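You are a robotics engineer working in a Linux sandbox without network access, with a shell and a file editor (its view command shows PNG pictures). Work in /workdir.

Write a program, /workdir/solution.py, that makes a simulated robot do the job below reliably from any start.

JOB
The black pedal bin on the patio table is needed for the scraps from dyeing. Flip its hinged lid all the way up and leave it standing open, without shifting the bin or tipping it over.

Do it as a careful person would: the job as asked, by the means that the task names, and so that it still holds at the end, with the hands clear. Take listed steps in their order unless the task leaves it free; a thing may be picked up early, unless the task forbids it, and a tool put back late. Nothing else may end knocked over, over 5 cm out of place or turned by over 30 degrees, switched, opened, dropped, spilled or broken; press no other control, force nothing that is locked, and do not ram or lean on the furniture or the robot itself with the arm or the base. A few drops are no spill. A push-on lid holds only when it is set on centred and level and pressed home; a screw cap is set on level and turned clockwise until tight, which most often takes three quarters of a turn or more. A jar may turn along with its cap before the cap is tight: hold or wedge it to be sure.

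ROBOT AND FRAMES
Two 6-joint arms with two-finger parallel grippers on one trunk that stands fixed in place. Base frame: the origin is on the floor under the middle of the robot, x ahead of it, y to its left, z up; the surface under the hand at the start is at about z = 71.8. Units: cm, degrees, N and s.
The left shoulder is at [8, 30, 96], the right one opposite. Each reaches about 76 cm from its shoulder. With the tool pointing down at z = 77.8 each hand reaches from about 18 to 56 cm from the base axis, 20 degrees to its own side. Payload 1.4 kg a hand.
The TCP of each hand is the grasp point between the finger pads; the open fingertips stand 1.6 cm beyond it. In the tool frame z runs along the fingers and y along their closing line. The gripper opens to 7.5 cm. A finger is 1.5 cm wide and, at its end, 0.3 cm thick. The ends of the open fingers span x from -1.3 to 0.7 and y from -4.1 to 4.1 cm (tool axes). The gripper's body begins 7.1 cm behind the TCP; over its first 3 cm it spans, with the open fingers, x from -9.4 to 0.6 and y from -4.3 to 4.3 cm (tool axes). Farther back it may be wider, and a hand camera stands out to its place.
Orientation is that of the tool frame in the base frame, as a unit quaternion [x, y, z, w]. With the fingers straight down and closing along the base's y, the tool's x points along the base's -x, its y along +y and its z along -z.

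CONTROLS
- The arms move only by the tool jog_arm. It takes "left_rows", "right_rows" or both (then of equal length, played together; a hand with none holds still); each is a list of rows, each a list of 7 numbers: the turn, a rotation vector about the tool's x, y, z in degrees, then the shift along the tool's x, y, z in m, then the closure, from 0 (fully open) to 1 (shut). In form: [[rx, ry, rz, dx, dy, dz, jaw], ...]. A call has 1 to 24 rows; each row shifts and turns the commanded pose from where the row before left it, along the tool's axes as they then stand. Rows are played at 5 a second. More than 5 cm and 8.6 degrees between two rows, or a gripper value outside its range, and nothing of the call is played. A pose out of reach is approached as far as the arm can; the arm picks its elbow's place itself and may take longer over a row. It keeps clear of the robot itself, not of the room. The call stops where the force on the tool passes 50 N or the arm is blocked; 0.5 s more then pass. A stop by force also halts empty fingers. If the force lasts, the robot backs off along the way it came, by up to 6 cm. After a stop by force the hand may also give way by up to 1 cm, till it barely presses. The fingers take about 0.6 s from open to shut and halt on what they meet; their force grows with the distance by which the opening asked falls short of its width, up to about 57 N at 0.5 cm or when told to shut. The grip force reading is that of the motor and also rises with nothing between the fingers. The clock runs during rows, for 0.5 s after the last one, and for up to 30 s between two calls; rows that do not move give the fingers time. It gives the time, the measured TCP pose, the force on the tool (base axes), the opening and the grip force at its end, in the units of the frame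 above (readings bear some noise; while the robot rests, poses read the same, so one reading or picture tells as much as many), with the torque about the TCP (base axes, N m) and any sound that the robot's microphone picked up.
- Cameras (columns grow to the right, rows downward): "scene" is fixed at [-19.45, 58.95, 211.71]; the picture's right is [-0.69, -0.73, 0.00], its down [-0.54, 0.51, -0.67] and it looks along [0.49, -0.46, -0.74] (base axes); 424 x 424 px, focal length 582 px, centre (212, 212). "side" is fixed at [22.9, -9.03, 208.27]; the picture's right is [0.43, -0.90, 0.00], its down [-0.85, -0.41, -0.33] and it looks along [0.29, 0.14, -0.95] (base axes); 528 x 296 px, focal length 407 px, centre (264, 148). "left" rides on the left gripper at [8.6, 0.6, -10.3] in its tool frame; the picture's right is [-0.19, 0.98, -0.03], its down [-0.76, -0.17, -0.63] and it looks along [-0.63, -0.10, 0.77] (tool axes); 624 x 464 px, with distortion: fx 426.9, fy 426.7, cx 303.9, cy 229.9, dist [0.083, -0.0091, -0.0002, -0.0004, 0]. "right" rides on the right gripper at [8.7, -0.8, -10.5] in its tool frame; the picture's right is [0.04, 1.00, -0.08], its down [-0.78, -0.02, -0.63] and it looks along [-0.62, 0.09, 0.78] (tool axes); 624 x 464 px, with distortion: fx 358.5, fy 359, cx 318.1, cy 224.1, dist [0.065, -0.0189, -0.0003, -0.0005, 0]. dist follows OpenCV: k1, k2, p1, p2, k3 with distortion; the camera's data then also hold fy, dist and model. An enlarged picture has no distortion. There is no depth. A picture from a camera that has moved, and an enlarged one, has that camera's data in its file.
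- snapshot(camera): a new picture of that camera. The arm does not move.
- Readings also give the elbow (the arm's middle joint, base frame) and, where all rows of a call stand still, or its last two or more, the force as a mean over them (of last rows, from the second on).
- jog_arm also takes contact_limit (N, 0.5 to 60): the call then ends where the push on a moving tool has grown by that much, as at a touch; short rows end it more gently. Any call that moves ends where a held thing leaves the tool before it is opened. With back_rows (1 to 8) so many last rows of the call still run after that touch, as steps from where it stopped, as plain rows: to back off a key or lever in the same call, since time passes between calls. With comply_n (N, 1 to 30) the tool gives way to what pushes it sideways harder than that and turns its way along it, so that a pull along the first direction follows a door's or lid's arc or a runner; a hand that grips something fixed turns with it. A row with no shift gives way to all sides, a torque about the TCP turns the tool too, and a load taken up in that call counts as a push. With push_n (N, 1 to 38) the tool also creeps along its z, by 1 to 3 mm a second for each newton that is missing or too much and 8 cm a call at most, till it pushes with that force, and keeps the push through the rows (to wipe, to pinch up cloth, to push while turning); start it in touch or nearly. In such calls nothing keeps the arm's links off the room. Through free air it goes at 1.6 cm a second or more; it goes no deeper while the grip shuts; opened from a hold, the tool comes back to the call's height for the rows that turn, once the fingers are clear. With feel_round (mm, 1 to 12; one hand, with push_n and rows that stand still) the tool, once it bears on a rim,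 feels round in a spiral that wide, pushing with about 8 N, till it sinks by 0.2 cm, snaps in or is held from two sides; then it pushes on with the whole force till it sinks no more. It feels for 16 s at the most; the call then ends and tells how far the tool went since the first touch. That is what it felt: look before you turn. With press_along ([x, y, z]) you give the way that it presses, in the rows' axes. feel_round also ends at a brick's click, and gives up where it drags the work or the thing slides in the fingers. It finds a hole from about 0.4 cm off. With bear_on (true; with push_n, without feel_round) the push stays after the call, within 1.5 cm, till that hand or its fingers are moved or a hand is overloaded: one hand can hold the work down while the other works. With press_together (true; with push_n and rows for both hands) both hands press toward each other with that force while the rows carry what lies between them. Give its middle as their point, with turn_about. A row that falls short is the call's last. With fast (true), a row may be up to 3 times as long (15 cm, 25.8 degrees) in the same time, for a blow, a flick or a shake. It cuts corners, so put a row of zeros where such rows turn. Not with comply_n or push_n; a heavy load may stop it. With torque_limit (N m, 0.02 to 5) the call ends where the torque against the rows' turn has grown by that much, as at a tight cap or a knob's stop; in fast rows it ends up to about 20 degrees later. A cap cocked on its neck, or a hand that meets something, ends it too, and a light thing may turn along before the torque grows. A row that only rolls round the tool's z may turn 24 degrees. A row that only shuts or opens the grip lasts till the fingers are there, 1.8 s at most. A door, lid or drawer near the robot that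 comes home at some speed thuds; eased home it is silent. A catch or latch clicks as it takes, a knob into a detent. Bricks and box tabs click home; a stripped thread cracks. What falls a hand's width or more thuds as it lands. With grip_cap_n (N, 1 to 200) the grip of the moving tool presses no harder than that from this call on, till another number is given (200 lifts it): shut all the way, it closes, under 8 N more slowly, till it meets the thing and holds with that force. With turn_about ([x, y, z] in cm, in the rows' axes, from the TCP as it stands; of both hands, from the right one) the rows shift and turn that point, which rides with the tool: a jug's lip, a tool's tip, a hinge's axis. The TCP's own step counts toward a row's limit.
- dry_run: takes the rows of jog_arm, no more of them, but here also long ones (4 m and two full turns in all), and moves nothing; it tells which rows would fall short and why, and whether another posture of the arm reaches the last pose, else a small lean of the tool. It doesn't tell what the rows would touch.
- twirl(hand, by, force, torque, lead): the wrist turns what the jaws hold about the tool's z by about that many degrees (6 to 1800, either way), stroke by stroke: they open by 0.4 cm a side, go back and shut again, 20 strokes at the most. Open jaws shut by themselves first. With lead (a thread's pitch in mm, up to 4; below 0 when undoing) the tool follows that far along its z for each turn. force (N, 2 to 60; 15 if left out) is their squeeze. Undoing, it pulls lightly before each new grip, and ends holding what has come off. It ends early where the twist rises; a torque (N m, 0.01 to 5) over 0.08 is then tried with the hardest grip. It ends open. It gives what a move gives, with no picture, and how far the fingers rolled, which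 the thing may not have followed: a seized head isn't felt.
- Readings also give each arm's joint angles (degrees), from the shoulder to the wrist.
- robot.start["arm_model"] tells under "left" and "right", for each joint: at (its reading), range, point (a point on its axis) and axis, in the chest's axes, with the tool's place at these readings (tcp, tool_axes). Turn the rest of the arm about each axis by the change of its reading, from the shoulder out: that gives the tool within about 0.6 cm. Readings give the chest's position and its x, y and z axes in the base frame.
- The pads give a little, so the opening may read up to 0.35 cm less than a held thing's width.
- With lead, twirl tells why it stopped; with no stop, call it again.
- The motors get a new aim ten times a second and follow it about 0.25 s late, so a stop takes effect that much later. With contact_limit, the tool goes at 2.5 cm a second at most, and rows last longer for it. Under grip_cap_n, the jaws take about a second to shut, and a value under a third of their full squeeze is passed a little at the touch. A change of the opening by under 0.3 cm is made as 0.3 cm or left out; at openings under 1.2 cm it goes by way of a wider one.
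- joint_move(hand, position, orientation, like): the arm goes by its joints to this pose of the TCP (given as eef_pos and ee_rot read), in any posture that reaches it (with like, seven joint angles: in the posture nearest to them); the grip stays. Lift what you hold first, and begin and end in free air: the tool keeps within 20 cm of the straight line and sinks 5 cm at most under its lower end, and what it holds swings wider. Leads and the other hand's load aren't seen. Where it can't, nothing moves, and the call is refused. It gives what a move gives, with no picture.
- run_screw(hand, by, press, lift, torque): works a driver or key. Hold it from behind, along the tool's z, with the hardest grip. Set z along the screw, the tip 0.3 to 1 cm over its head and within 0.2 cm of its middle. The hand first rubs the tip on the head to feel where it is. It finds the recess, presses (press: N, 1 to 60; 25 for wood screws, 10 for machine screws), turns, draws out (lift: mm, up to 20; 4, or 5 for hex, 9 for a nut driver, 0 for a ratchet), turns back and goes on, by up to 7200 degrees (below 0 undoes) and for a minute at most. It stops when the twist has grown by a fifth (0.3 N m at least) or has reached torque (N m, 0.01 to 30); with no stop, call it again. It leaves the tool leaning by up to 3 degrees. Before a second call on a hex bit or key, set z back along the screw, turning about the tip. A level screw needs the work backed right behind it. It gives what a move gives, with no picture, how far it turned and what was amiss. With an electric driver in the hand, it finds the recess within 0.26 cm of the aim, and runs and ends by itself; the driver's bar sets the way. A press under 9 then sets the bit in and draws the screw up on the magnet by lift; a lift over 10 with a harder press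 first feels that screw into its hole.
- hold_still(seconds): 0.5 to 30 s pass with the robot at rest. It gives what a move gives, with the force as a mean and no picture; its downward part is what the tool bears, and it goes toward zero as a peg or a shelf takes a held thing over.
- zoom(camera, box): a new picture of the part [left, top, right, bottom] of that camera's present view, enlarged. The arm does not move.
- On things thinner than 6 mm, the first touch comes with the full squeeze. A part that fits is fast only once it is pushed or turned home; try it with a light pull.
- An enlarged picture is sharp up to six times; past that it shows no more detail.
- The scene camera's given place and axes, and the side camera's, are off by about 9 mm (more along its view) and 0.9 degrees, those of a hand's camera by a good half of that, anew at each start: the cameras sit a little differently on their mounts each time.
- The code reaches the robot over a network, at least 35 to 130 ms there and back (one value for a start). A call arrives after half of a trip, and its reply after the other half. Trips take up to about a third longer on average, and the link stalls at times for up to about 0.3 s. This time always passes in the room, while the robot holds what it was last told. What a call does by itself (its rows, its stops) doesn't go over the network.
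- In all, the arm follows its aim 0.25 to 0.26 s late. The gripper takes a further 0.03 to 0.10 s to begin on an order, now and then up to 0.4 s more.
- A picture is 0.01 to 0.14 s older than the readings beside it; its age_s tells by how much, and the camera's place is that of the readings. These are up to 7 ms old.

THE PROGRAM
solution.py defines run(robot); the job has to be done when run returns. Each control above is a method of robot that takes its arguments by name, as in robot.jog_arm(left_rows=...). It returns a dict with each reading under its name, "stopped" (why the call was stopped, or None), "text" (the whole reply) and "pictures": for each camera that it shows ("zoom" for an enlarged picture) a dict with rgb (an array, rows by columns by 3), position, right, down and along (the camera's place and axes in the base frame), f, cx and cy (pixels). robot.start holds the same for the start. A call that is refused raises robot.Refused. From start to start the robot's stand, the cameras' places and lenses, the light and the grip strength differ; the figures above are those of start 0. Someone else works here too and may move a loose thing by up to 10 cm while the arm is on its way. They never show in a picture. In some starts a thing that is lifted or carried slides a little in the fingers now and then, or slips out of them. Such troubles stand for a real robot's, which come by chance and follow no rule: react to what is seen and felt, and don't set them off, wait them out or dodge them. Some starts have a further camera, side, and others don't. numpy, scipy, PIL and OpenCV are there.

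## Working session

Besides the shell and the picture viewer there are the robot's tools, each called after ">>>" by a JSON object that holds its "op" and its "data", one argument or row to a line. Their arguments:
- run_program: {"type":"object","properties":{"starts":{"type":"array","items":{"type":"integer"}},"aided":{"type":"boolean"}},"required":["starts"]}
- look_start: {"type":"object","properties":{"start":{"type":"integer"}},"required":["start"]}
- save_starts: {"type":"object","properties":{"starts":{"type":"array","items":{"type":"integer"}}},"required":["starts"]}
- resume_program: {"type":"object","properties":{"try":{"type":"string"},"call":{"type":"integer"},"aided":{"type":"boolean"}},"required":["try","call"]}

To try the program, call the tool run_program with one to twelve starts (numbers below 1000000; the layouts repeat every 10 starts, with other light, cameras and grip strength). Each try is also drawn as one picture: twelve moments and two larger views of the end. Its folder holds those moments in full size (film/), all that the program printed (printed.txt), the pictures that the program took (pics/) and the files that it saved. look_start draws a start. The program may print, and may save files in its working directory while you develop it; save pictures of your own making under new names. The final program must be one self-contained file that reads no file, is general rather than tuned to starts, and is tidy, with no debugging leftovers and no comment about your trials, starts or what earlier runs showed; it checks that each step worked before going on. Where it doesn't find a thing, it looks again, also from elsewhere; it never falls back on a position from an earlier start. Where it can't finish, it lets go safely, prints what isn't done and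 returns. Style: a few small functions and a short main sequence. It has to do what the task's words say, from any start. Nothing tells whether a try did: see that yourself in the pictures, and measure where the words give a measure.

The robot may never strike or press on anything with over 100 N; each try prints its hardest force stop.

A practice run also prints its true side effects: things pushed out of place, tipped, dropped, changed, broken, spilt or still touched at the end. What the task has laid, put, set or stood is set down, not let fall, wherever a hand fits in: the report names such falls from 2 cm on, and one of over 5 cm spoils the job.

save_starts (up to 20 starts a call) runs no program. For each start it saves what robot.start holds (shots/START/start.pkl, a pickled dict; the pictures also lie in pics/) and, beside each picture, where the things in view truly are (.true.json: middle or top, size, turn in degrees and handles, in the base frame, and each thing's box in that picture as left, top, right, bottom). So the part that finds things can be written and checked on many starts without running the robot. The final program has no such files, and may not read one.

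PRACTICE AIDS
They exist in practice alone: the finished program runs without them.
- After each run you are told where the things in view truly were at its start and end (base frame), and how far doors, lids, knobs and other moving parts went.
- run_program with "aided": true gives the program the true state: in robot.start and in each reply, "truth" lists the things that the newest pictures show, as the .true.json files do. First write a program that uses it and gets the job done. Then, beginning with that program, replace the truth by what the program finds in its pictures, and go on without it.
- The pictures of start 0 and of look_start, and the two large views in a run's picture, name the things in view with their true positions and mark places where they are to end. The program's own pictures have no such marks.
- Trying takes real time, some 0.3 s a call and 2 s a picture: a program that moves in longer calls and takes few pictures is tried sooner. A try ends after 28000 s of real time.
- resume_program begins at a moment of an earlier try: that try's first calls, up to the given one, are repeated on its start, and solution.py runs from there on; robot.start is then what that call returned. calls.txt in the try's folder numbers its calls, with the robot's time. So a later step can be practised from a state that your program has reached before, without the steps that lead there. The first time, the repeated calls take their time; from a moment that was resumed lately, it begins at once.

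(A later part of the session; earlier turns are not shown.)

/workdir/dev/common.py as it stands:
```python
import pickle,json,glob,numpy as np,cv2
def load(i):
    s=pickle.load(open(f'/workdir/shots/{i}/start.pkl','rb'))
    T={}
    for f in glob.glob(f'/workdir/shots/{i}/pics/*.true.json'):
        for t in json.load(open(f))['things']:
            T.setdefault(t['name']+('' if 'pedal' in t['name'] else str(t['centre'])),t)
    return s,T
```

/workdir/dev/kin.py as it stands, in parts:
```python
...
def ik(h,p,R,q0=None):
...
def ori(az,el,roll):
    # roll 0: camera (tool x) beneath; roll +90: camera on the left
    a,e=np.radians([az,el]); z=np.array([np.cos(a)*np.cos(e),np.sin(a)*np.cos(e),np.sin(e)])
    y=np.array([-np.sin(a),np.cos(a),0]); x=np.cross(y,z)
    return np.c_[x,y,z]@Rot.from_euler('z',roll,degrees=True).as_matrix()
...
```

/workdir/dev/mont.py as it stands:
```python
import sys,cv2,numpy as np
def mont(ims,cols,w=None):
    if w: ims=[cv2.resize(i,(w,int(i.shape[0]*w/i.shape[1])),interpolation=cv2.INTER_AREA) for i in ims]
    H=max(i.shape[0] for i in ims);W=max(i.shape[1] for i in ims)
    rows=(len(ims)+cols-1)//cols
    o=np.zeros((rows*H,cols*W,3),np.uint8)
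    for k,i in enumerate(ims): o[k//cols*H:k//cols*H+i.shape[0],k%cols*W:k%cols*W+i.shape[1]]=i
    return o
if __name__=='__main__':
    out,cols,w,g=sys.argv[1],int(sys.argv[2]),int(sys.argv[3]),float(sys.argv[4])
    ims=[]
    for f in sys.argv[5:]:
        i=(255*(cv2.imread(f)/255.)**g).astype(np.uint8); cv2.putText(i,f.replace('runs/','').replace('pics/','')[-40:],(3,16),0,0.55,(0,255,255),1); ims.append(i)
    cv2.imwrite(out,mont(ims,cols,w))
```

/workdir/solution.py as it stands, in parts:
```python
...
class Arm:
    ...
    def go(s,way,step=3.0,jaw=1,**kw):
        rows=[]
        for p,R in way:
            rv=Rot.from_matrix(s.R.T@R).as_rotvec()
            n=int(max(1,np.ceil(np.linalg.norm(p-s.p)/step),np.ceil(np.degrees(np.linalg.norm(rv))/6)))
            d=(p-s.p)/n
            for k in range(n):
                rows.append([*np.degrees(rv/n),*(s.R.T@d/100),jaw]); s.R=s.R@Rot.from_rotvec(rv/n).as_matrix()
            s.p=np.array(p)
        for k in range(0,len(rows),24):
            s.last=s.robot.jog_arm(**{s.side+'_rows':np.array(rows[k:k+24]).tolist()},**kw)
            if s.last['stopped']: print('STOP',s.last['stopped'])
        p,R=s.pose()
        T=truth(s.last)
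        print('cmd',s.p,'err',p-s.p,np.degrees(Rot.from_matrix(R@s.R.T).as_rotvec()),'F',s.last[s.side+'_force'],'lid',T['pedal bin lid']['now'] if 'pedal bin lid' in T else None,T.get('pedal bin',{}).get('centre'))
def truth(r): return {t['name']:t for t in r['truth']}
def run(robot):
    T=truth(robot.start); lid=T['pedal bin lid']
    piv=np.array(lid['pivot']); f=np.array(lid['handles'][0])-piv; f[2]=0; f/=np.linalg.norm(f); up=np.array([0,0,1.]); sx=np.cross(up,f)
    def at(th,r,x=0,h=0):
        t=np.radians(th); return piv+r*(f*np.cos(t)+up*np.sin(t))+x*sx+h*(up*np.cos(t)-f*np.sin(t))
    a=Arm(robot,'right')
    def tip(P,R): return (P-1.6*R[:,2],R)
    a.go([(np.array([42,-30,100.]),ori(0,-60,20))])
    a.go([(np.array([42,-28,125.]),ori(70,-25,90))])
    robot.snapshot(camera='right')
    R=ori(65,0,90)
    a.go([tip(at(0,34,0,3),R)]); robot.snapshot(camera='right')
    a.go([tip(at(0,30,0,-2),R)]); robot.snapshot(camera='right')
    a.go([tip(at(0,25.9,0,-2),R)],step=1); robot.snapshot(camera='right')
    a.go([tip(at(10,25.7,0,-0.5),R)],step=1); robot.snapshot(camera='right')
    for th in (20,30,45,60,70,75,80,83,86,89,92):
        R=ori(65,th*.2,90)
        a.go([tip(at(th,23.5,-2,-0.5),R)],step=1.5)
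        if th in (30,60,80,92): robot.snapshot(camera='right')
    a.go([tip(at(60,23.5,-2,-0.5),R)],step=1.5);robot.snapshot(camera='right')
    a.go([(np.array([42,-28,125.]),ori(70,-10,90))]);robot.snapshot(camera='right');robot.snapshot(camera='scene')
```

>>> {"op": "run_program", "data": {
  "starts": [2],
  "aided": true
}}

```text
start 2: the program ran to its end; ended at 31 s after 31 calls; force stops 0; side effects: bin lid was not taken as far as it goes; picture: runs/003_start2/film.png
truly, at the start (base frame, cm): pedal bin lid middle [53.9, 3.1, 108.9], turned to -0.0 degrees (shut 0.0, open 94.0); yellow nozzle cap middle [49.4, 41.0, 84.3], turned -87.0 degrees; large white rubber band middle [37.8, 36.4, 72.7], its own corners [[35.6, 38.8, 72.7], [37.5, 33.3, 72.7], [40.5, 34.0, 72.7], [38.1, 39.4, 72.7]], 100% lying open; yellow dye bottle middle [49.4, 41.0, 78.1], turned -87.0 degrees; large white rubber band middle [36.5, 44.3, 72.7], its own corners [[33.7, 42.6, 72.7], [39.5, 42.6, 72.7], [38.5, 46.3, 72.7], [34.3, 46.3, 72.7]], 100% lying open; large white rubber band middle [45.3, 47.0, 72.7], its own corners [[45.1, 50.2, 72.7], [42.0, 46.1, 72.7], [45.0, 44.0, 72.7], [49.0, 47.8, 72.7]], 100% lying open; purple nozzle cap middle [59.3, 43.7, 84.3], turned 29.0 degrees; pedal middle [52.1, -11.7, 76.5], turned to -0.0 degrees (shut 0.0, open 6.0); purple dye bottle middle [59.3, 43.7, 78.1], turned 29.0 degrees; funnel middle [41.9, 59.0, 78.9], turned 3.0 degrees; pedal bin middle [53.9, 3.2, 89.9], turned -7.0 degrees; white nozzle cap middle [61.2, 58.6, 84.3], turned -66.0 degrees; empty squeeze bottle middle [61.2, 58.6, 78.1], turned -66.0 degrees; torn card hang tab middle [68.8, -48.6, 73.6], its own corners [[66.8, -44.5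, 73.1], [65.1, -50.1, 73.1], [71.1, -54.3, 72.9], [73.3, -47.0, 72.9]], 100% lying open; pink nozzle cap middle [78.6, -50.6, 84.3], turned -97.0 degrees
truly, at the end (base frame, cm): pedal bin lid middle [56.0, 6.3, 108.9], turned to -0.0 degrees (shut 0.0, open 94.0); yellow nozzle cap middle [49.4, 41.0, 84.3], turned -87.0 degrees; large white rubber band middle [37.8, 36.4, 72.7], its own corners [[35.6, 38.8, 72.7], [37.5, 33.3, 72.7], [40.5, 34.0, 72.7], [38.1, 39.4, 72.7]], 100% lying open; yellow dye bottle middle [49.4, 41.0, 78.1], turned -87.0 degrees; large white rubber band middle [36.5, 44.3, 72.7], its own corners [[33.7, 42.6, 72.7], [39.5, 42.6, 72.7], [38.5, 46.3, 72.7], [34.3, 46.3, 72.7]], 100% lying open; large white rubber band middle [45.3, 47.0, 72.7], its own corners [[45.1, 50.2, 72.7], [42.0, 46.1, 72.7], [45.0, 44.0, 72.7], [49.0, 47.8, 72.7]], 100% lying open; purple nozzle cap middle [59.3, 43.7, 84.3], turned 29.0 degrees; purple dye bottle middle [59.3, 43.7, 78.1], turned 29.0 degrees; pedal bin middle [56.0, 6.4, 89.9], turned 8.0 degrees; funnel middle [41.9, 59.0, 78.9], turned 3.0 degrees; white nozzle cap middle [61.2, 58.6, 84.3], turned -66.0 degrees; empty squeeze bottle middle [61.2, 58.6, 78.1], turned -66.0 degrees; pedal middle [58.0, -8.5, 76.5], turned to -0.0 degrees (shut 0.0, open 6.0)
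truly, parts that move: pedal bin lid turns from 0 (shut) to 94 (open) degrees: -0 at the start, -0 to -0 on the way, -0 at the end; pedal turns from 0 (shut) to 6 (open) degrees: -0 at the start, -0 to -0 on the way, -0 at the end
cmd [ 42. -30. 100.] err [ 0.08  0.18 -0.26] [-0.06  0.81  0.34] F [4.8, -0.4, 3.1] lid -0.0 [53.9, 3.2, 89.9]
cmd [ 42. -28. 125.] err [ -0.17  -0.66 -11.03] [-26.07  -2.09  -7.27] F [-4.2, 3.5, -4.2] lid -0.0 [53.9, 3.2, 89.9]
cmd [ 50.7  -19.61 110.5 ] err [  1.24  -8.95 -12.01] [-26.51  -2.76  -7.36] F [0.9, -1.4, 1.8] lid -0.0 [53.9, 3.2, 89.9]
cmd [ 51.17 -15.64 105.5 ] err [  1.79 -11.79 -12.88] [-25.71  -3.43  -7.3 ] F [-0.7, -1.7, 2.5] lid -0.0 [53.9, 3.2, 89.9]
cmd [ 51.66 -11.57 105.5 ] err [  2.33 -12.19 -14.83] [-25.52  -3.23  -7.07] F [0.4, -1.6, 2.6] lid -0.0 [53.9, 3.2, 89.9]
cmd [ 51.72 -11.07 111.47] err [  2.    -9.56 -17.13] [-25.41  -1.73  -6.69] F [-4.1, -0.8, -1.6] lid -0.0 [53.9, 3.2, 89.9]
cmd [ 50.1   -7.71 114.96] err [  2.7   -8.23 -18.62] [-25.51  -1.61  -6.8 ] F [6.4, -1.0, 0.3] lid -0.0 [53.9, 3.2, 89.9]
cmd [ 50.3   -6.06 118.65] err [  2.62  -6.89 -20.17] [-25.78  -1.1   -6.71] F [-2.8, -0.4, -1.9] lid -0.0 [53.9, 3.2, 89.9]
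cmd [ 50.74  -2.45 123.51] err [  3.63  -7.65 -23.19] [-27.73   1.58 -10.11] F [-6.3, -9.1, -2.5] lid -0.0 [54.3, 3.2, 89.9]
cmd [ 51.31   2.32 127.27] err [  7.46  -8.61 -23.13] [-27.57  -2.49 -18.26] F [-2.8, -10.0, 2.1] lid -0.0 [56.1, 5.4, 90.7]
cmd [ 51.75   5.98 129.02] err [  8.    -8.06 -23.82] [-26.04  -3.62 -18.19] F [-6.9, -11.3, 2.2] lid -0.0 [56.0, 7.8, 91.9]
cmd [ 51.98   7.92 129.66] err [  8.24  -7.96 -24.2 ] [-25.39  -3.9  -18.13] F [-1.9, -9.0, 2.9] lid -0.0 [56.1, 9.0, 92.3]
cmd [ 52.22   9.9  130.12] err [  8.7   -7.94 -24.57] [-24.93  -4.37 -18.38] F [-6.0, -10.3, 1.7] lid 0.0 [56.0, 10.1, 92.7]
cmd [ 52.37  11.11 130.31] err [  8.97  -8.01 -24.81] [-24.09  -4.46 -18.56] F [-6.3, -10.2, 2.3] lid -0.0 [56.0, 10.7, 92.8]
cmd [ 52.51  12.33 130.43] err [  9.49  -8.46 -24.95] [-23.95  -4.79 -19.15] F [4.1, -7.4, 4.0] lid -0.0 [55.9, 10.9, 92.9]
cmd [ 52.66  13.55 130.5 ] err [  9.86  -8.75 -24.91] [-23.15  -5.2  -20.03] F [-0.7, -8.2, 2.9] lid 0.0 [56.0, 11.2, 92.9]
cmd [ 52.81  14.78 130.5 ] err [ 10.45  -9.34 -25.28] [-22.96  -4.57 -20.73] F [-0.9, -9.7, 4.1] lid -0.0 [57.1, 12.0, 92.8]
cmd [ 51.33   2.36 127.1 ] err [  8.14  -8.3  -23.86] [-26.43  -0.91 -19.24] F [4.7, -7.5, -0.9] lid 0.0 [55.7, 6.2, 90.1]
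cmd [ 42. -28. 125.] err [ -0.28  -0.48 -10.95] [-25.11  -2.49  -6.79] F [-0.5, -0.4, -1.6] lid -0.0 [56.0, 6.4, 89.9]
```

```bash
cd /workdir/dev; python3 -c "
from kin import *
print(ik('right',np.array([42,-28,125.]),ori(70,-25,90)))
def cam(p,R):
    return p+R@[8.7,-.8,-10.5], R@np.array([-.62,0,.78])
for p in ([42,-28,125.],[42,-30,115],[45,-30,110],[40,-22,125],[35,-15,130],[45,-15,125],[30,-20,125]):
  for az,el,roll in ((70,0,90),(70,0,110),(60,0,115),(80,0,110),(70,-10,110),(50,-10,110),(30,-10,100),(20,-30,-60),(20,-20,-90),(10,-10,-110)):
    R=ori(az,el,roll);q,e=ik('right',np.array(p),R); c,v=cam(p,R)
    print(p,az,el,roll,q,round(e,1),'cam',c,np.degrees([np.arctan2(v[1],v[0]),np.arcsin(v[2])]))
"
```

```text
(array([-20.5,  20. ,  46.2,  88. ,  21.5,  23.9]), np.float64(4.399681549455617))
[42, -28, 125.0] 70 0 90 [-23.   23.   51.6  88.    2.   17.4] 1.6 cam [ 30.2 -34.9 124.2] [31.5  0. ]
[42, -28, 125.0] 70 0 110 [-23.1  21.7  56.9  88.    2.   33.3] 1.6 cam [ 30.5 -35.  127.2] [ 33.2 -12.2]
[42, -28, 125.0] 60 0 115 [-24.8  -0.7 102.8 -12.1   5.2 115. ] 0.0 cam [ 29.6 -33.  128. ] [ 24.2 -15.2]
[42, -28, 125.0] 80 0 110 [-20.4  23.4  54.8  88.    2.   33.7] 4.5 cam [ 31.9 -36.9 127.2] [ 43.2 -12.2]
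[42, -28, 125.0] 70 -10 110 [-22.8  21.   54.2  88.    8.3  36.2] 2.2 cam [ 30.7 -34.5 129. ] [ 31.5 -20.1]
[42, -28, 125.0] 50 -10 110 [-25.2  -1.   85.8  39.9  17.8  76.7] 0.0 cam [ 29.1 -30.2 129. ] [ 11.5 -20.1]
[42, -28, 125.0] 30 -10 100 [-22.7 -15.9 101.6  20.5  38.4  87.1] 0.0 cam [ 28.8 -25.6 127.5] [ -9.2 -14. ]
[42, -28, 125.0] 20 -30 -60 [  2.7 -10.2  71.4  60.   75.  -68.9] 0.0 cam [ 34.5 -39.2 127.1] [52.9 -7. ]
[42, -28, 125.0] 20 -20 -90 [  2.3 -23.7  96.   38.6  73.4 -96.2] 0.0 cam [ 36.  -39.5 129.3] [ 60.2 -15.5]
[42, -28, 125.0] 10 -10 -110 [   9.6  -31.1  113.8   17.4   89.6 -110.1] 0.0 cam [ 33.8 -37.5 130.5] [ 48.5 -20.1]
[42, -30, 115] 70 0 90 [-25.5  23.6  74.   88.    2.   -5.7] 2.3 cam [ 30.2 -36.9 114.2] [31.5  0. ]
[42, -30, 115] 70 0 110 [-25.6  23.8  77.3  88.    2.   10.8] 2.3 cam [ 30.5 -37.  117.2] [ 33.2 -12.2]
[42, -30, 115] 60 0 115 [-27.8   5.  120.1 -35.1   2.2 115. ] 0.0 cam [ 29.6 -35.  118. ] [ 24.2 -15.2]
[42, -30, 115] 80 0 110 [-22.9  25.2  75.4  88.    2.   11.2] 5.2 cam [ 31.9 -38.9 117.2] [ 43.2 -12.2]
[42, -30, 115] 70 -10 110 [-25.7  22.9  73.4  88.   10.1  14.9] 2.0 cam [ 30.7 -36.5 119. ] [ 31.5 -20.1]
[42, -30, 115] 50 -10 110 [-28.4  -0.9 107.1  25.   15.3  69.7] 0.0 cam [ 29.1 -32.2 119. ] [ 11.5 -20.1]
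[42, -30, 115] 30 -10 100 [-26.7 -16.5 124.6  -0.3  34.6  85.2] 0.0 cam [ 28.8 -27.6 117.5] [ -9.2 -14. ]
[42, -30, 115] 20 -30 -60 [ -2.5 -21.7 105.5  38.2  70.6 -71.7] 0.0 cam [ 34.5 -41.2 117.1] [52.9 -7. ]
[42, -30, 115] 20 -20 -90 [ -3.5 -31.5 124.   19.1  68.  -98.5] 0.0 cam [ 36.  -41.5 119.3] [ 60.2 -15.5]
[42, -30, 115] 10 -10 -110 [   3.6  -36.2  139.    -2.8   83.7 -111.1] 0.0 cam [ 33.8 -39.5 120.5] [ 48.5 -20.1]
[45, -30, 110] 70 0 90 [-24.   33.3  71.2  88.    2.  -12.5] 1.6 cam [ 33.2 -36.9 109.2] [31.5  0. ]
[45, -30, 110] 70 0 110 [-24.1  33.9  73.9  88.    2.    4.2] 1.6 cam [ 33.5 -37.  112.2] [ 33.2 -12.2]
[45, -30, 110] 60 0 115 [-25.7  15.4 120.2 -45.6   4.3 115. ] 0.0 cam [ 32.6 -35.  113. ] [ 24.2 -15.2]
[45, -30, 110] 80 0 110 [-21.9  35.   71.8  88.    2.8   5. ] 4.5 cam [ 34.9 -38.9 112.2] [ 43.2 -12.2]
[45, -30, 110] 70 -10 110 [-24.3  32.9  69.8  88.   10.5   8.8] 0.9 cam [ 33.7 -36.5 114. ] [ 31.5 -20.1]
[45, -30, 110] 50 -10 110 [-26.1   5.8 112.8   7.6  17.1  75. ] 0.0 cam [ 32.1 -32.2 114. ] [ 11.5 -20.1]
[45, -30, 110] 30 -10 100 [-24.1  -7.9 129.9 -15.2  37.1  86.5] 0.0 cam [ 31.8 -27.6 112.5] [ -9.2 -14. ]
[45, -30, 110] 20 -30 -60 [ -2.2 -17.9 114.8  25.1  70.9 -71.5] 0.0 cam [ 37.5 -41.2 112.1] [52.9 -7. ]
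[45, -30, 110] 20 -20 -90 [ -3.  -25.2 132.3   4.5  68.4 -98.3] 0.0 cam [ 39.  -41.5 114.3] [ 60.2 -15.5]
[45, -30, 110] 10 -10 -110 [   3.1  -26.1  145.9  -19.8   83.2 -111.2] 0.0 cam [ 36.8 -39.5 115.5] [ 48.5 -20.1]
[40, -22, 125] 70 0 90 [-15.7  -1.7  99.5  -7.8   4.3  90. ] 0.0 cam [ 28.2 -28.9 124.2] [31.5  0. ]
[40, -22, 125] 70 0 110 [-15.7  -2.5 103.7 -11.2   4.3 110. ] 0.0 cam [ 28.5 -29.  127.2] [ 33.2 -12.2]
[40, -22, 125] 60 0 115 [-16.1  -9.3 110.6 -11.3  13.9 115. ] 0.0 cam [ 27.6 -27.  128. ] [ 24.2 -15.2]
[40, -22, 125] 80 0 110 [-13.6  18.9  60.8  88.    2.   32.2] 1.8 cam [ 29.9 -30.9 127.2] [ 43.2 -12.2]
[40, -22, 125] 70 -10 110 [-15.7  13.4  63.2  80.4  10.9  43.4] 0.0 cam [ 28.7 -28.5 129. ] [ 31.5 -20.1]
[40, -22, 125] 50 -10 110 [-15.6 -11.8  98.4  26.6  26.2  89. ] 0.0 cam [ 27.1 -24.2 129. ] [ 11.5 -20.1]
[40, -22, 125] 30 -10 100 [-10.4 -23.9 107.5  19.3  50.4  91.6] 0.0 cam [ 26.8 -19.6 127.5] [ -9.2 -14. ]
[40, -22, 125] 20 -30 -60 [ 19.2 -12.1  73.2  59.   89.3 -60.4] 0.0 cam [ 32.5 -33.2 127.1] [52.9 -7. ]
[40, -22, 125] 20 -20 -90 [ 20.9 -25.3  97.1  38.2  90.8 -89.7] 0.0 cam [ 34.  -33.5 129.3] [ 60.2 -15.5]
[40, -22, 125] 10 -10 -110 [  28.5  -30.9  113.5   18.   108.2 -106.7] 0.0 cam [ 31.8 -31.5 130.5] [ 48.5 -20.1]
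[35, -15, 130] 70 0 90 [ -4.4 -12.5  97.2   5.3  15.6  90. ] 0.0 cam [ 23.2 -21.9 129.2] [31.5  0. ]
[35, -15, 130] 70 0 110 [ -4.3 -14.  102.    2.1  15.7 110. ] 0.0 cam [ 23.5 -22.  132.2] [ 33.2 -12.2]
[35, -15, 130] 60 0 115 [ -3.3 -20.7 107.3   3.4  26.7 115. ] 0.0 cam [ 22.6 -20.  133. ] [ 24.2 -15.2]
[35, -15, 130] 80 0 110 [ -4.   -7.8  97.    0.8   6.  110. ] 0.0 cam [ 24.9 -23.9 132.2] [ 43.2 -12.2]
[35, -15, 130] 70 -10 110 [-4.3 -5.3 77.6 50.8 18.5 78.3] 0.0 cam [ 23.7 -21.5 134. ] [ 31.5 -20.1]
[35, -15, 130] 50 -10 110 [ -1.1 -20.9  94.3  32.3  40.   97.9] 0.0 cam [ 22.1 -17.2 134. ] [ 11.5 -20.1]
[35, -15, 130] 30 -10 100 [ 10.1 -29.1  98.   31.8  70.4  96.4] 0.0 cam [ 21.8 -12.6 132.5] [ -9.2 -14. ]
[35, -15, 130] 20 -30 -60 [ 42.7  -0.8  44.9  77.9 109.5 -48.2] 0.0 cam [ 27.5 -26.2 132.1] [52.9 -7. ]
[35, -15, 130] 20 -20 -90 [ 47.1 -18.3  78.3  52.2 115.3 -80.1] 0.0 cam [ 29.  -26.5 134.3] [ 60.2 -15.5]
[35, -15, 130] 10 -10 -110 [  53.7  -23.9   96.6   31.   132.9 -100.6] 0.0 cam [ 26.8 -24.5 135.5] [ 48.5 -20.1]
[45, -15, 125] 70 0 90 [-3.3  6.6 90.9 -7.5 16.7 90. ] 0.0 cam [ 33.2 -21.9 124.2] [31.5  0. ]
[45, -15, 125] 70 0 110 [ -3.1   5.8  95.2 -11.   16.9 110. ] 0.0 cam [ 33.5 -22.  127.2] [ 33.2 -12.2]
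[45, -15, 125] 60 0 115 [ -2.3  -1.  103.1 -12.1  27.7 115. ] 0.0 cam [ 32.6 -20.  128. ] [ 24.2 -15.2]
[45, -15, 125] 80 0 110 [ -3.   12.4  87.5  -9.9   7.  110. ] 0.0 cam [ 34.9 -23.9 127.2] [ 43.2 -12.2]
[45, -15, 125] 70 -10 110 [-3.2 11.2 73.2 36.9 19.5 80.2] 0.0 cam [ 33.7 -21.5 129. ] [ 31.5 -20.1]
[45, -15, 125] 50 -10 110 [-0.7 -4.7 94.5 15.7 40.3 98. ] 0.0 cam [ 32.1 -17.2 129. ] [ 11.5 -20.1]
[45, -15, 125] 30 -10 100 [  6.4 -14.2 102.   13.1  66.7  95.7] 0.0 cam [ 31.8 -12.6 127.5] [ -9.2 -14. ]
[45, -15, 125] 20 -30 -60 [ 29.1   3.2  59.4  57.7  97.9 -55.4] 0.0 cam [ 37.5 -26.2 127.1] [52.9 -7. ]
[45, -15, 125] 20 -20 -90 [ 31.2 -10.5  87.7  33.2 100.5 -86.1] 0.0 cam [ 39.  -26.5 129.3] [ 60.2 -15.5]
[45, -15, 125] 10 -10 -110 [  36.5  -14.2  103.6   11.7  116.  -105.1] 0.0 cam [ 36.8 -24.5 130.5] [ 48.5 -20.1]
[30, -20, 125] 70 0 90 [-17.6 -23.7 116.4  -2.7   2.4  90. ] 0.0 cam [ 18.2 -26.9 124.2] [31.5  0. ]
[30, -20, 125] 70 0 110 [-17.6 -24.9 120.6  -5.7   2.4 110. ] 0.0 cam [ 18.5 -27.  127.2] [ 33.2 -12.2]
[30, -20, 125] 60 0 115 [-18.5 -32.  124.9  -2.9  11.5 115. ] 0.0 cam [ 17.6 -25.  128. ] [ 24.2 -15.2]
[30, -20, 125] 80 0 110 [-13.6  -3.8  86.6  88.    2.   29.1] 2.0 cam [ 19.9 -28.9 127.2] [ 43.2 -12.2]
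[30, -20, 125] 70 -10 110 [-17.5  -7.   84.   88.   10.3  35.1] 0.1 cam [ 18.7 -26.5 129. ] [ 31.5 -20.1]
[30, -20, 125] 50 -10 110 [-18.2 -32.  109.4  37.9  23.9  86.6] 0.0 cam [ 17.1 -22.2 129. ] [ 11.5 -20.1]
[30, -20, 125] 30 -10 100 [ -9.6 -43.9 114.6  32.2  51.1  91.8] 0.0 cam [ 16.8 -17.6 127.5] [ -9.2 -14. ]
[30, -20, 125] 20 -30 -60 [ 41.5 -24.8  79.1  67.5 108.5 -48.8] 0.0 cam [ 22.5 -31.2 127.1] [52.9 -7. ]
[30, -20, 125] 20 -20 -90 [ 48.4 -37.5 100.2  49.8 116.5 -79.5] 0.0 cam [ 24.  -31.5 129.3] [ 60.2 -15.5]
[30, -20, 125] 10 -10 -110 [ 58.3 -42.3 115.6  31.5 137.4 -99. ] 0.0 cam [ 21.8 -29.5 130.5] [ 48.5 -20.1]
```

```bash
cd /workdir; python3 - <<'E'
s=open('solution.py').read()
s=s.replace("""        print('cmd',""","""        assert np.linalg.norm(p-s.p)<3,(p,s.p,s.last['text'])
        print('cmd',""")
s=s.replace("""    a.go([(np.array([42,-28,125.]),ori(70,-25,90))])
    robot.snapshot(camera='right')
""","""    a.go([(np.array([42,-28,122.]),ori(20,-25,-90))])
    robot.snapshot(camera='right')
    a.go([(np.array([42,-28,122.]),ori(20,-10,0))])
    robot.snapshot(camera='right')
    a.go([(np.array([35,-15,128.]),ori(65,-5,110))])
    robot.snapshot(camera='right')
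""").replace("ori(65,0,90)","ori(60,0,90)").replace("ori(65,th","ori(60,th").replace("(np.array([42,-28,125.]),ori(70,-10,90))","(np.array([35,-15,128.]),ori(65,0,90))")
open('solution.py','w').write(s)
E
```

```text
(no output)
```

>>> {"op": "run_program", "data": {
  "starts": [2],
  "aided": true
}}

```text
start 2: the program ran to its end; ended at 41 s after 35 calls; force stops 0; side effects: none; picture: runs/004_start2/film.png
truly, at the start (base frame, cm): pedal bin lid middle [53.9, 3.1, 108.9], turned to -0.0 degrees (shut 0.0, open 94.0); yellow nozzle cap middle [49.4, 41.0, 84.3], turned -87.0 degrees; large white rubber band middle [37.8, 36.4, 72.7], its own corners [[35.6, 38.8, 72.7], [37.5, 33.3, 72.7], [40.5, 34.0, 72.7], [38.1, 39.4, 72.7]], 100% lying open; yellow dye bottle middle [49.4, 41.0, 78.1], turned -87.0 degrees; large white rubber band middle [36.5, 44.3, 72.7], its own corners [[33.7, 42.6, 72.7], [39.5, 42.6, 72.7], [38.5, 46.3, 72.7], [34.3, 46.3, 72.7]], 100% lying open; large white rubber band middle [45.3, 47.0, 72.7], its own corners [[45.1, 50.2, 72.7], [42.0, 46.1, 72.7], [45.0, 44.0, 72.7], [49.0, 47.8, 72.7]], 100% lying open; purple nozzle cap middle [59.3, 43.7, 84.3], turned 29.0 degrees; pedal middle [52.1, -11.7, 76.5], turned to -0.0 degrees (shut 0.0, open 6.0); purple dye bottle middle [59.3, 43.7, 78.1], turned 29.0 degrees; funnel middle [41.9, 59.0, 78.9], turned 3.0 degrees; pedal bin middle [53.9, 3.2, 89.9], turned -7.0 degrees; white nozzle cap middle [61.2, 58.6, 84.3], turned -66.0 degrees; empty squeeze bottle middle [61.2, 58.6, 78.1], turned -66.0 degrees; torn card hang tab middle [68.8, -48.6, 73.6], its own corners [[66.8, -44.5, 73.1], [65.1, -50.1, 73.1], [71.1, -54.3, 72.9], [73.3,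 -47.0, 72.9]], 100% lying open; pink nozzle cap middle [78.6, -50.6, 84.3], turned -97.0 degrees
truly, at the end (base frame, cm): pedal bin lid middle [55.5, 16.9, 120.1], turned to 89.4 degrees (shut 0.0, open 94.0); yellow nozzle cap middle [49.4, 41.0, 84.3], turned -87.0 degrees; large white rubber band middle [37.8, 36.4, 72.7], its own corners [[35.6, 38.8, 72.7], [37.5, 33.3, 72.7], [40.5, 34.0, 72.7], [38.1, 39.4, 72.7]], 100% lying open; yellow dye bottle middle [49.4, 41.0, 78.1], turned -87.0 degrees; large white rubber band middle [36.5, 44.3, 72.7], its own corners [[33.7, 42.6, 72.7], [39.5, 42.6, 72.7], [38.5, 46.3, 72.7], [34.3, 46.3, 72.7]], 100% lying open; large white rubber band middle [45.3, 47.0, 72.7], its own corners [[45.1, 50.2, 72.7], [42.0, 46.1, 72.7], [45.0, 44.0, 72.7], [49.0, 47.8, 72.7]], 100% lying open; purple nozzle cap middle [59.3, 43.7, 84.3], turned 29.0 degrees; purple dye bottle middle [59.3, 43.7, 78.1], turned 29.0 degrees; funnel middle [41.9, 59.0, 78.9], turned 3.0 degrees; pedal bin middle [53.9, 3.2, 89.9], turned -7.0 degrees; white nozzle cap middle [61.2, 58.6, 84.3], turned -66.0 degrees; empty squeeze bottle middle [61.2, 58.6, 78.1], turned -66.0 degrees
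truly, parts that move: pedal bin lid turns from 0 (shut) to 94 (open) degrees: -0 at the start, -0 to 89.8 on the way, 89.4 at the end; pedal turns from 0 (shut) to 6 (open) degrees: -0 at the start, -0 to -0 on the way, -0 at the end
cmd [ 42. -30. 100.] err [ 0.05  0.21 -0.15] [-0.11  0.34  0.67] F [2.7, 0.4, 1.8] lid -0.0 [53.9, 3.2, 89.9]
cmd [ 42. -28. 122.] err [ 0.12  0.13 -0.43] [-0.06  0.39 -0.  ] F [-2.7, 3.0, -5.9] lid -0.0 [53.9, 3.2, 89.9]
cmd [ 42. -28. 122.] err [ 0.1   0.05 -0.12] [-0.42 -0.1   0.23] F [2.9, 0.1, 3.0] lid -0.0 [53.9, 3.2, 89.9]
cmd [ 35. -15. 128.] err [ 0.23 -0.12  0.05] [-0.34  0.02 -0.13] F [2.0, -2.3, 3.1] lid -0.0 [53.9, 3.2, 89.9]
cmd [ 50.57 -19.55 110.5 ] err [-0.17  0.23 -0.05] [0.07 0.9  0.43] F [-6.7, 1.4, -0.2] lid -0.0 [53.9, 3.2, 89.9]
cmd [ 51.05 -15.57 105.5 ] err [ 0.06 -0.17  0.51] [0.1  0.06 0.41] F [-0.4, -1.4, 2.3] lid -0.0 [53.9, 3.2, 89.9]
cmd [ 51.53 -11.5  105.5 ] err [-0.28 -0.16  0.09] [0.18 0.37 0.41] F [-0.8, -0.9, 2.2] lid -0.0 [53.9, 3.2, 89.9]
cmd [ 51.59 -11.   111.47] err [ 0.14 -0.22 -1.44] [-0.15  2.56  0.51] F [-3.0, -1.4, -6.1] lid 6.3 [53.9, 3.2, 89.9]
cmd [ 49.98  -7.64 114.96] err [ 1.44 -1.45 -0.46] [-0.16  0.73 -3.54] F [5.4, -6.0, 0.7] lid 17.3 [53.9, 3.2, 89.9]
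cmd [ 50.18  -6.   118.65] err [ 1.41 -1.49 -0.25] [ 0.14  0.17 -3.65] F [0.5, -5.6, 0.4] lid 27.2 [53.9, 3.2, 89.9]
cmd [ 50.61  -2.38 123.51] err [ 0.4  -1.    0.38] [ 0.36 -0.35 -2.46] F [0.4, -2.7, 0.5] lid 43.2 [53.9, 3.2, 89.9]
cmd [ 51.19   2.38 127.27] err [-0.04 -0.67  0.68] [ 0.45 -1.33 -1.14] F [-5.8, -3.6, -3.4] lid 58.4 [53.9, 3.2, 89.9]
cmd [ 51.63   6.04 129.02] err [-0.14 -0.69  0.73] [ 0.79 -1.14 -0.94] F [-9.1, -5.9, -4.8] lid 67.9 [53.9, 3.2, 89.9]
cmd [ 51.86   7.98 129.66] err [-0.18 -0.57  0.81] [ 0.69 -0.88 -0.61] F [-5.3, -3.8, -2.7] lid 73.0 [53.9, 3.2, 89.9]
cmd [ 52.1    9.96 130.12] err [-0.22 -0.57  0.85] [ 0.99 -0.83 -0.81] F [-10.7, -7.1, -5.3] lid 77.8 [53.9, 3.2, 89.9]
cmd [ 52.25  11.17 130.31] err [-0.44 -0.48  0.93] [ 0.78 -0.85 -0.33] F [0.6, -0.9, 0.8] lid 80.9 [53.9, 3.2, 89.9]
cmd [ 52.4   12.39 130.43] err [-0.45 -0.53  0.99] [ 0.76 -1.16  0.02] F [1.9, 0.3, 1.1] lid 83.7 [53.9, 3.2, 89.9]
cmd [ 52.54  13.61 130.5 ] err [-0.47 -0.52  0.99] [ 0.91 -0.95 -0.06] F [0.0, -0.9, 0.8] lid 86.6 [53.9, 3.2, 89.9]
cmd [ 52.69  14.84 130.5 ] err [-0.38 -0.43  1.02] [ 0.93 -0.86 -0.15] F [-11.1, -9.0, -5.8] lid 89.7 [53.9, 3.2, 89.9]
cmd [ 51.21   2.42 127.1 ] err [ 0.3   0.51 -0.61] [-0.32  0.5  -0.16] F [8.3, 4.7, 2.7] lid 89.4 [53.9, 3.2, 89.9]
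cmd [ 35. -15. 128.] err [ 0.16  0.22 -0.22] [ 0.32 -0.07 -0.  ] F [1.6, 1.1, 1.8] lid 89.4 [53.9, 3.2, 89.9]
```

```bash
cd /workdir; python3 dev/mont.py dev/m.png 4 480 0.7 $(ls runs/004_start2/pics/*.png | grep -v 000_)
```

```text
(no output)
```

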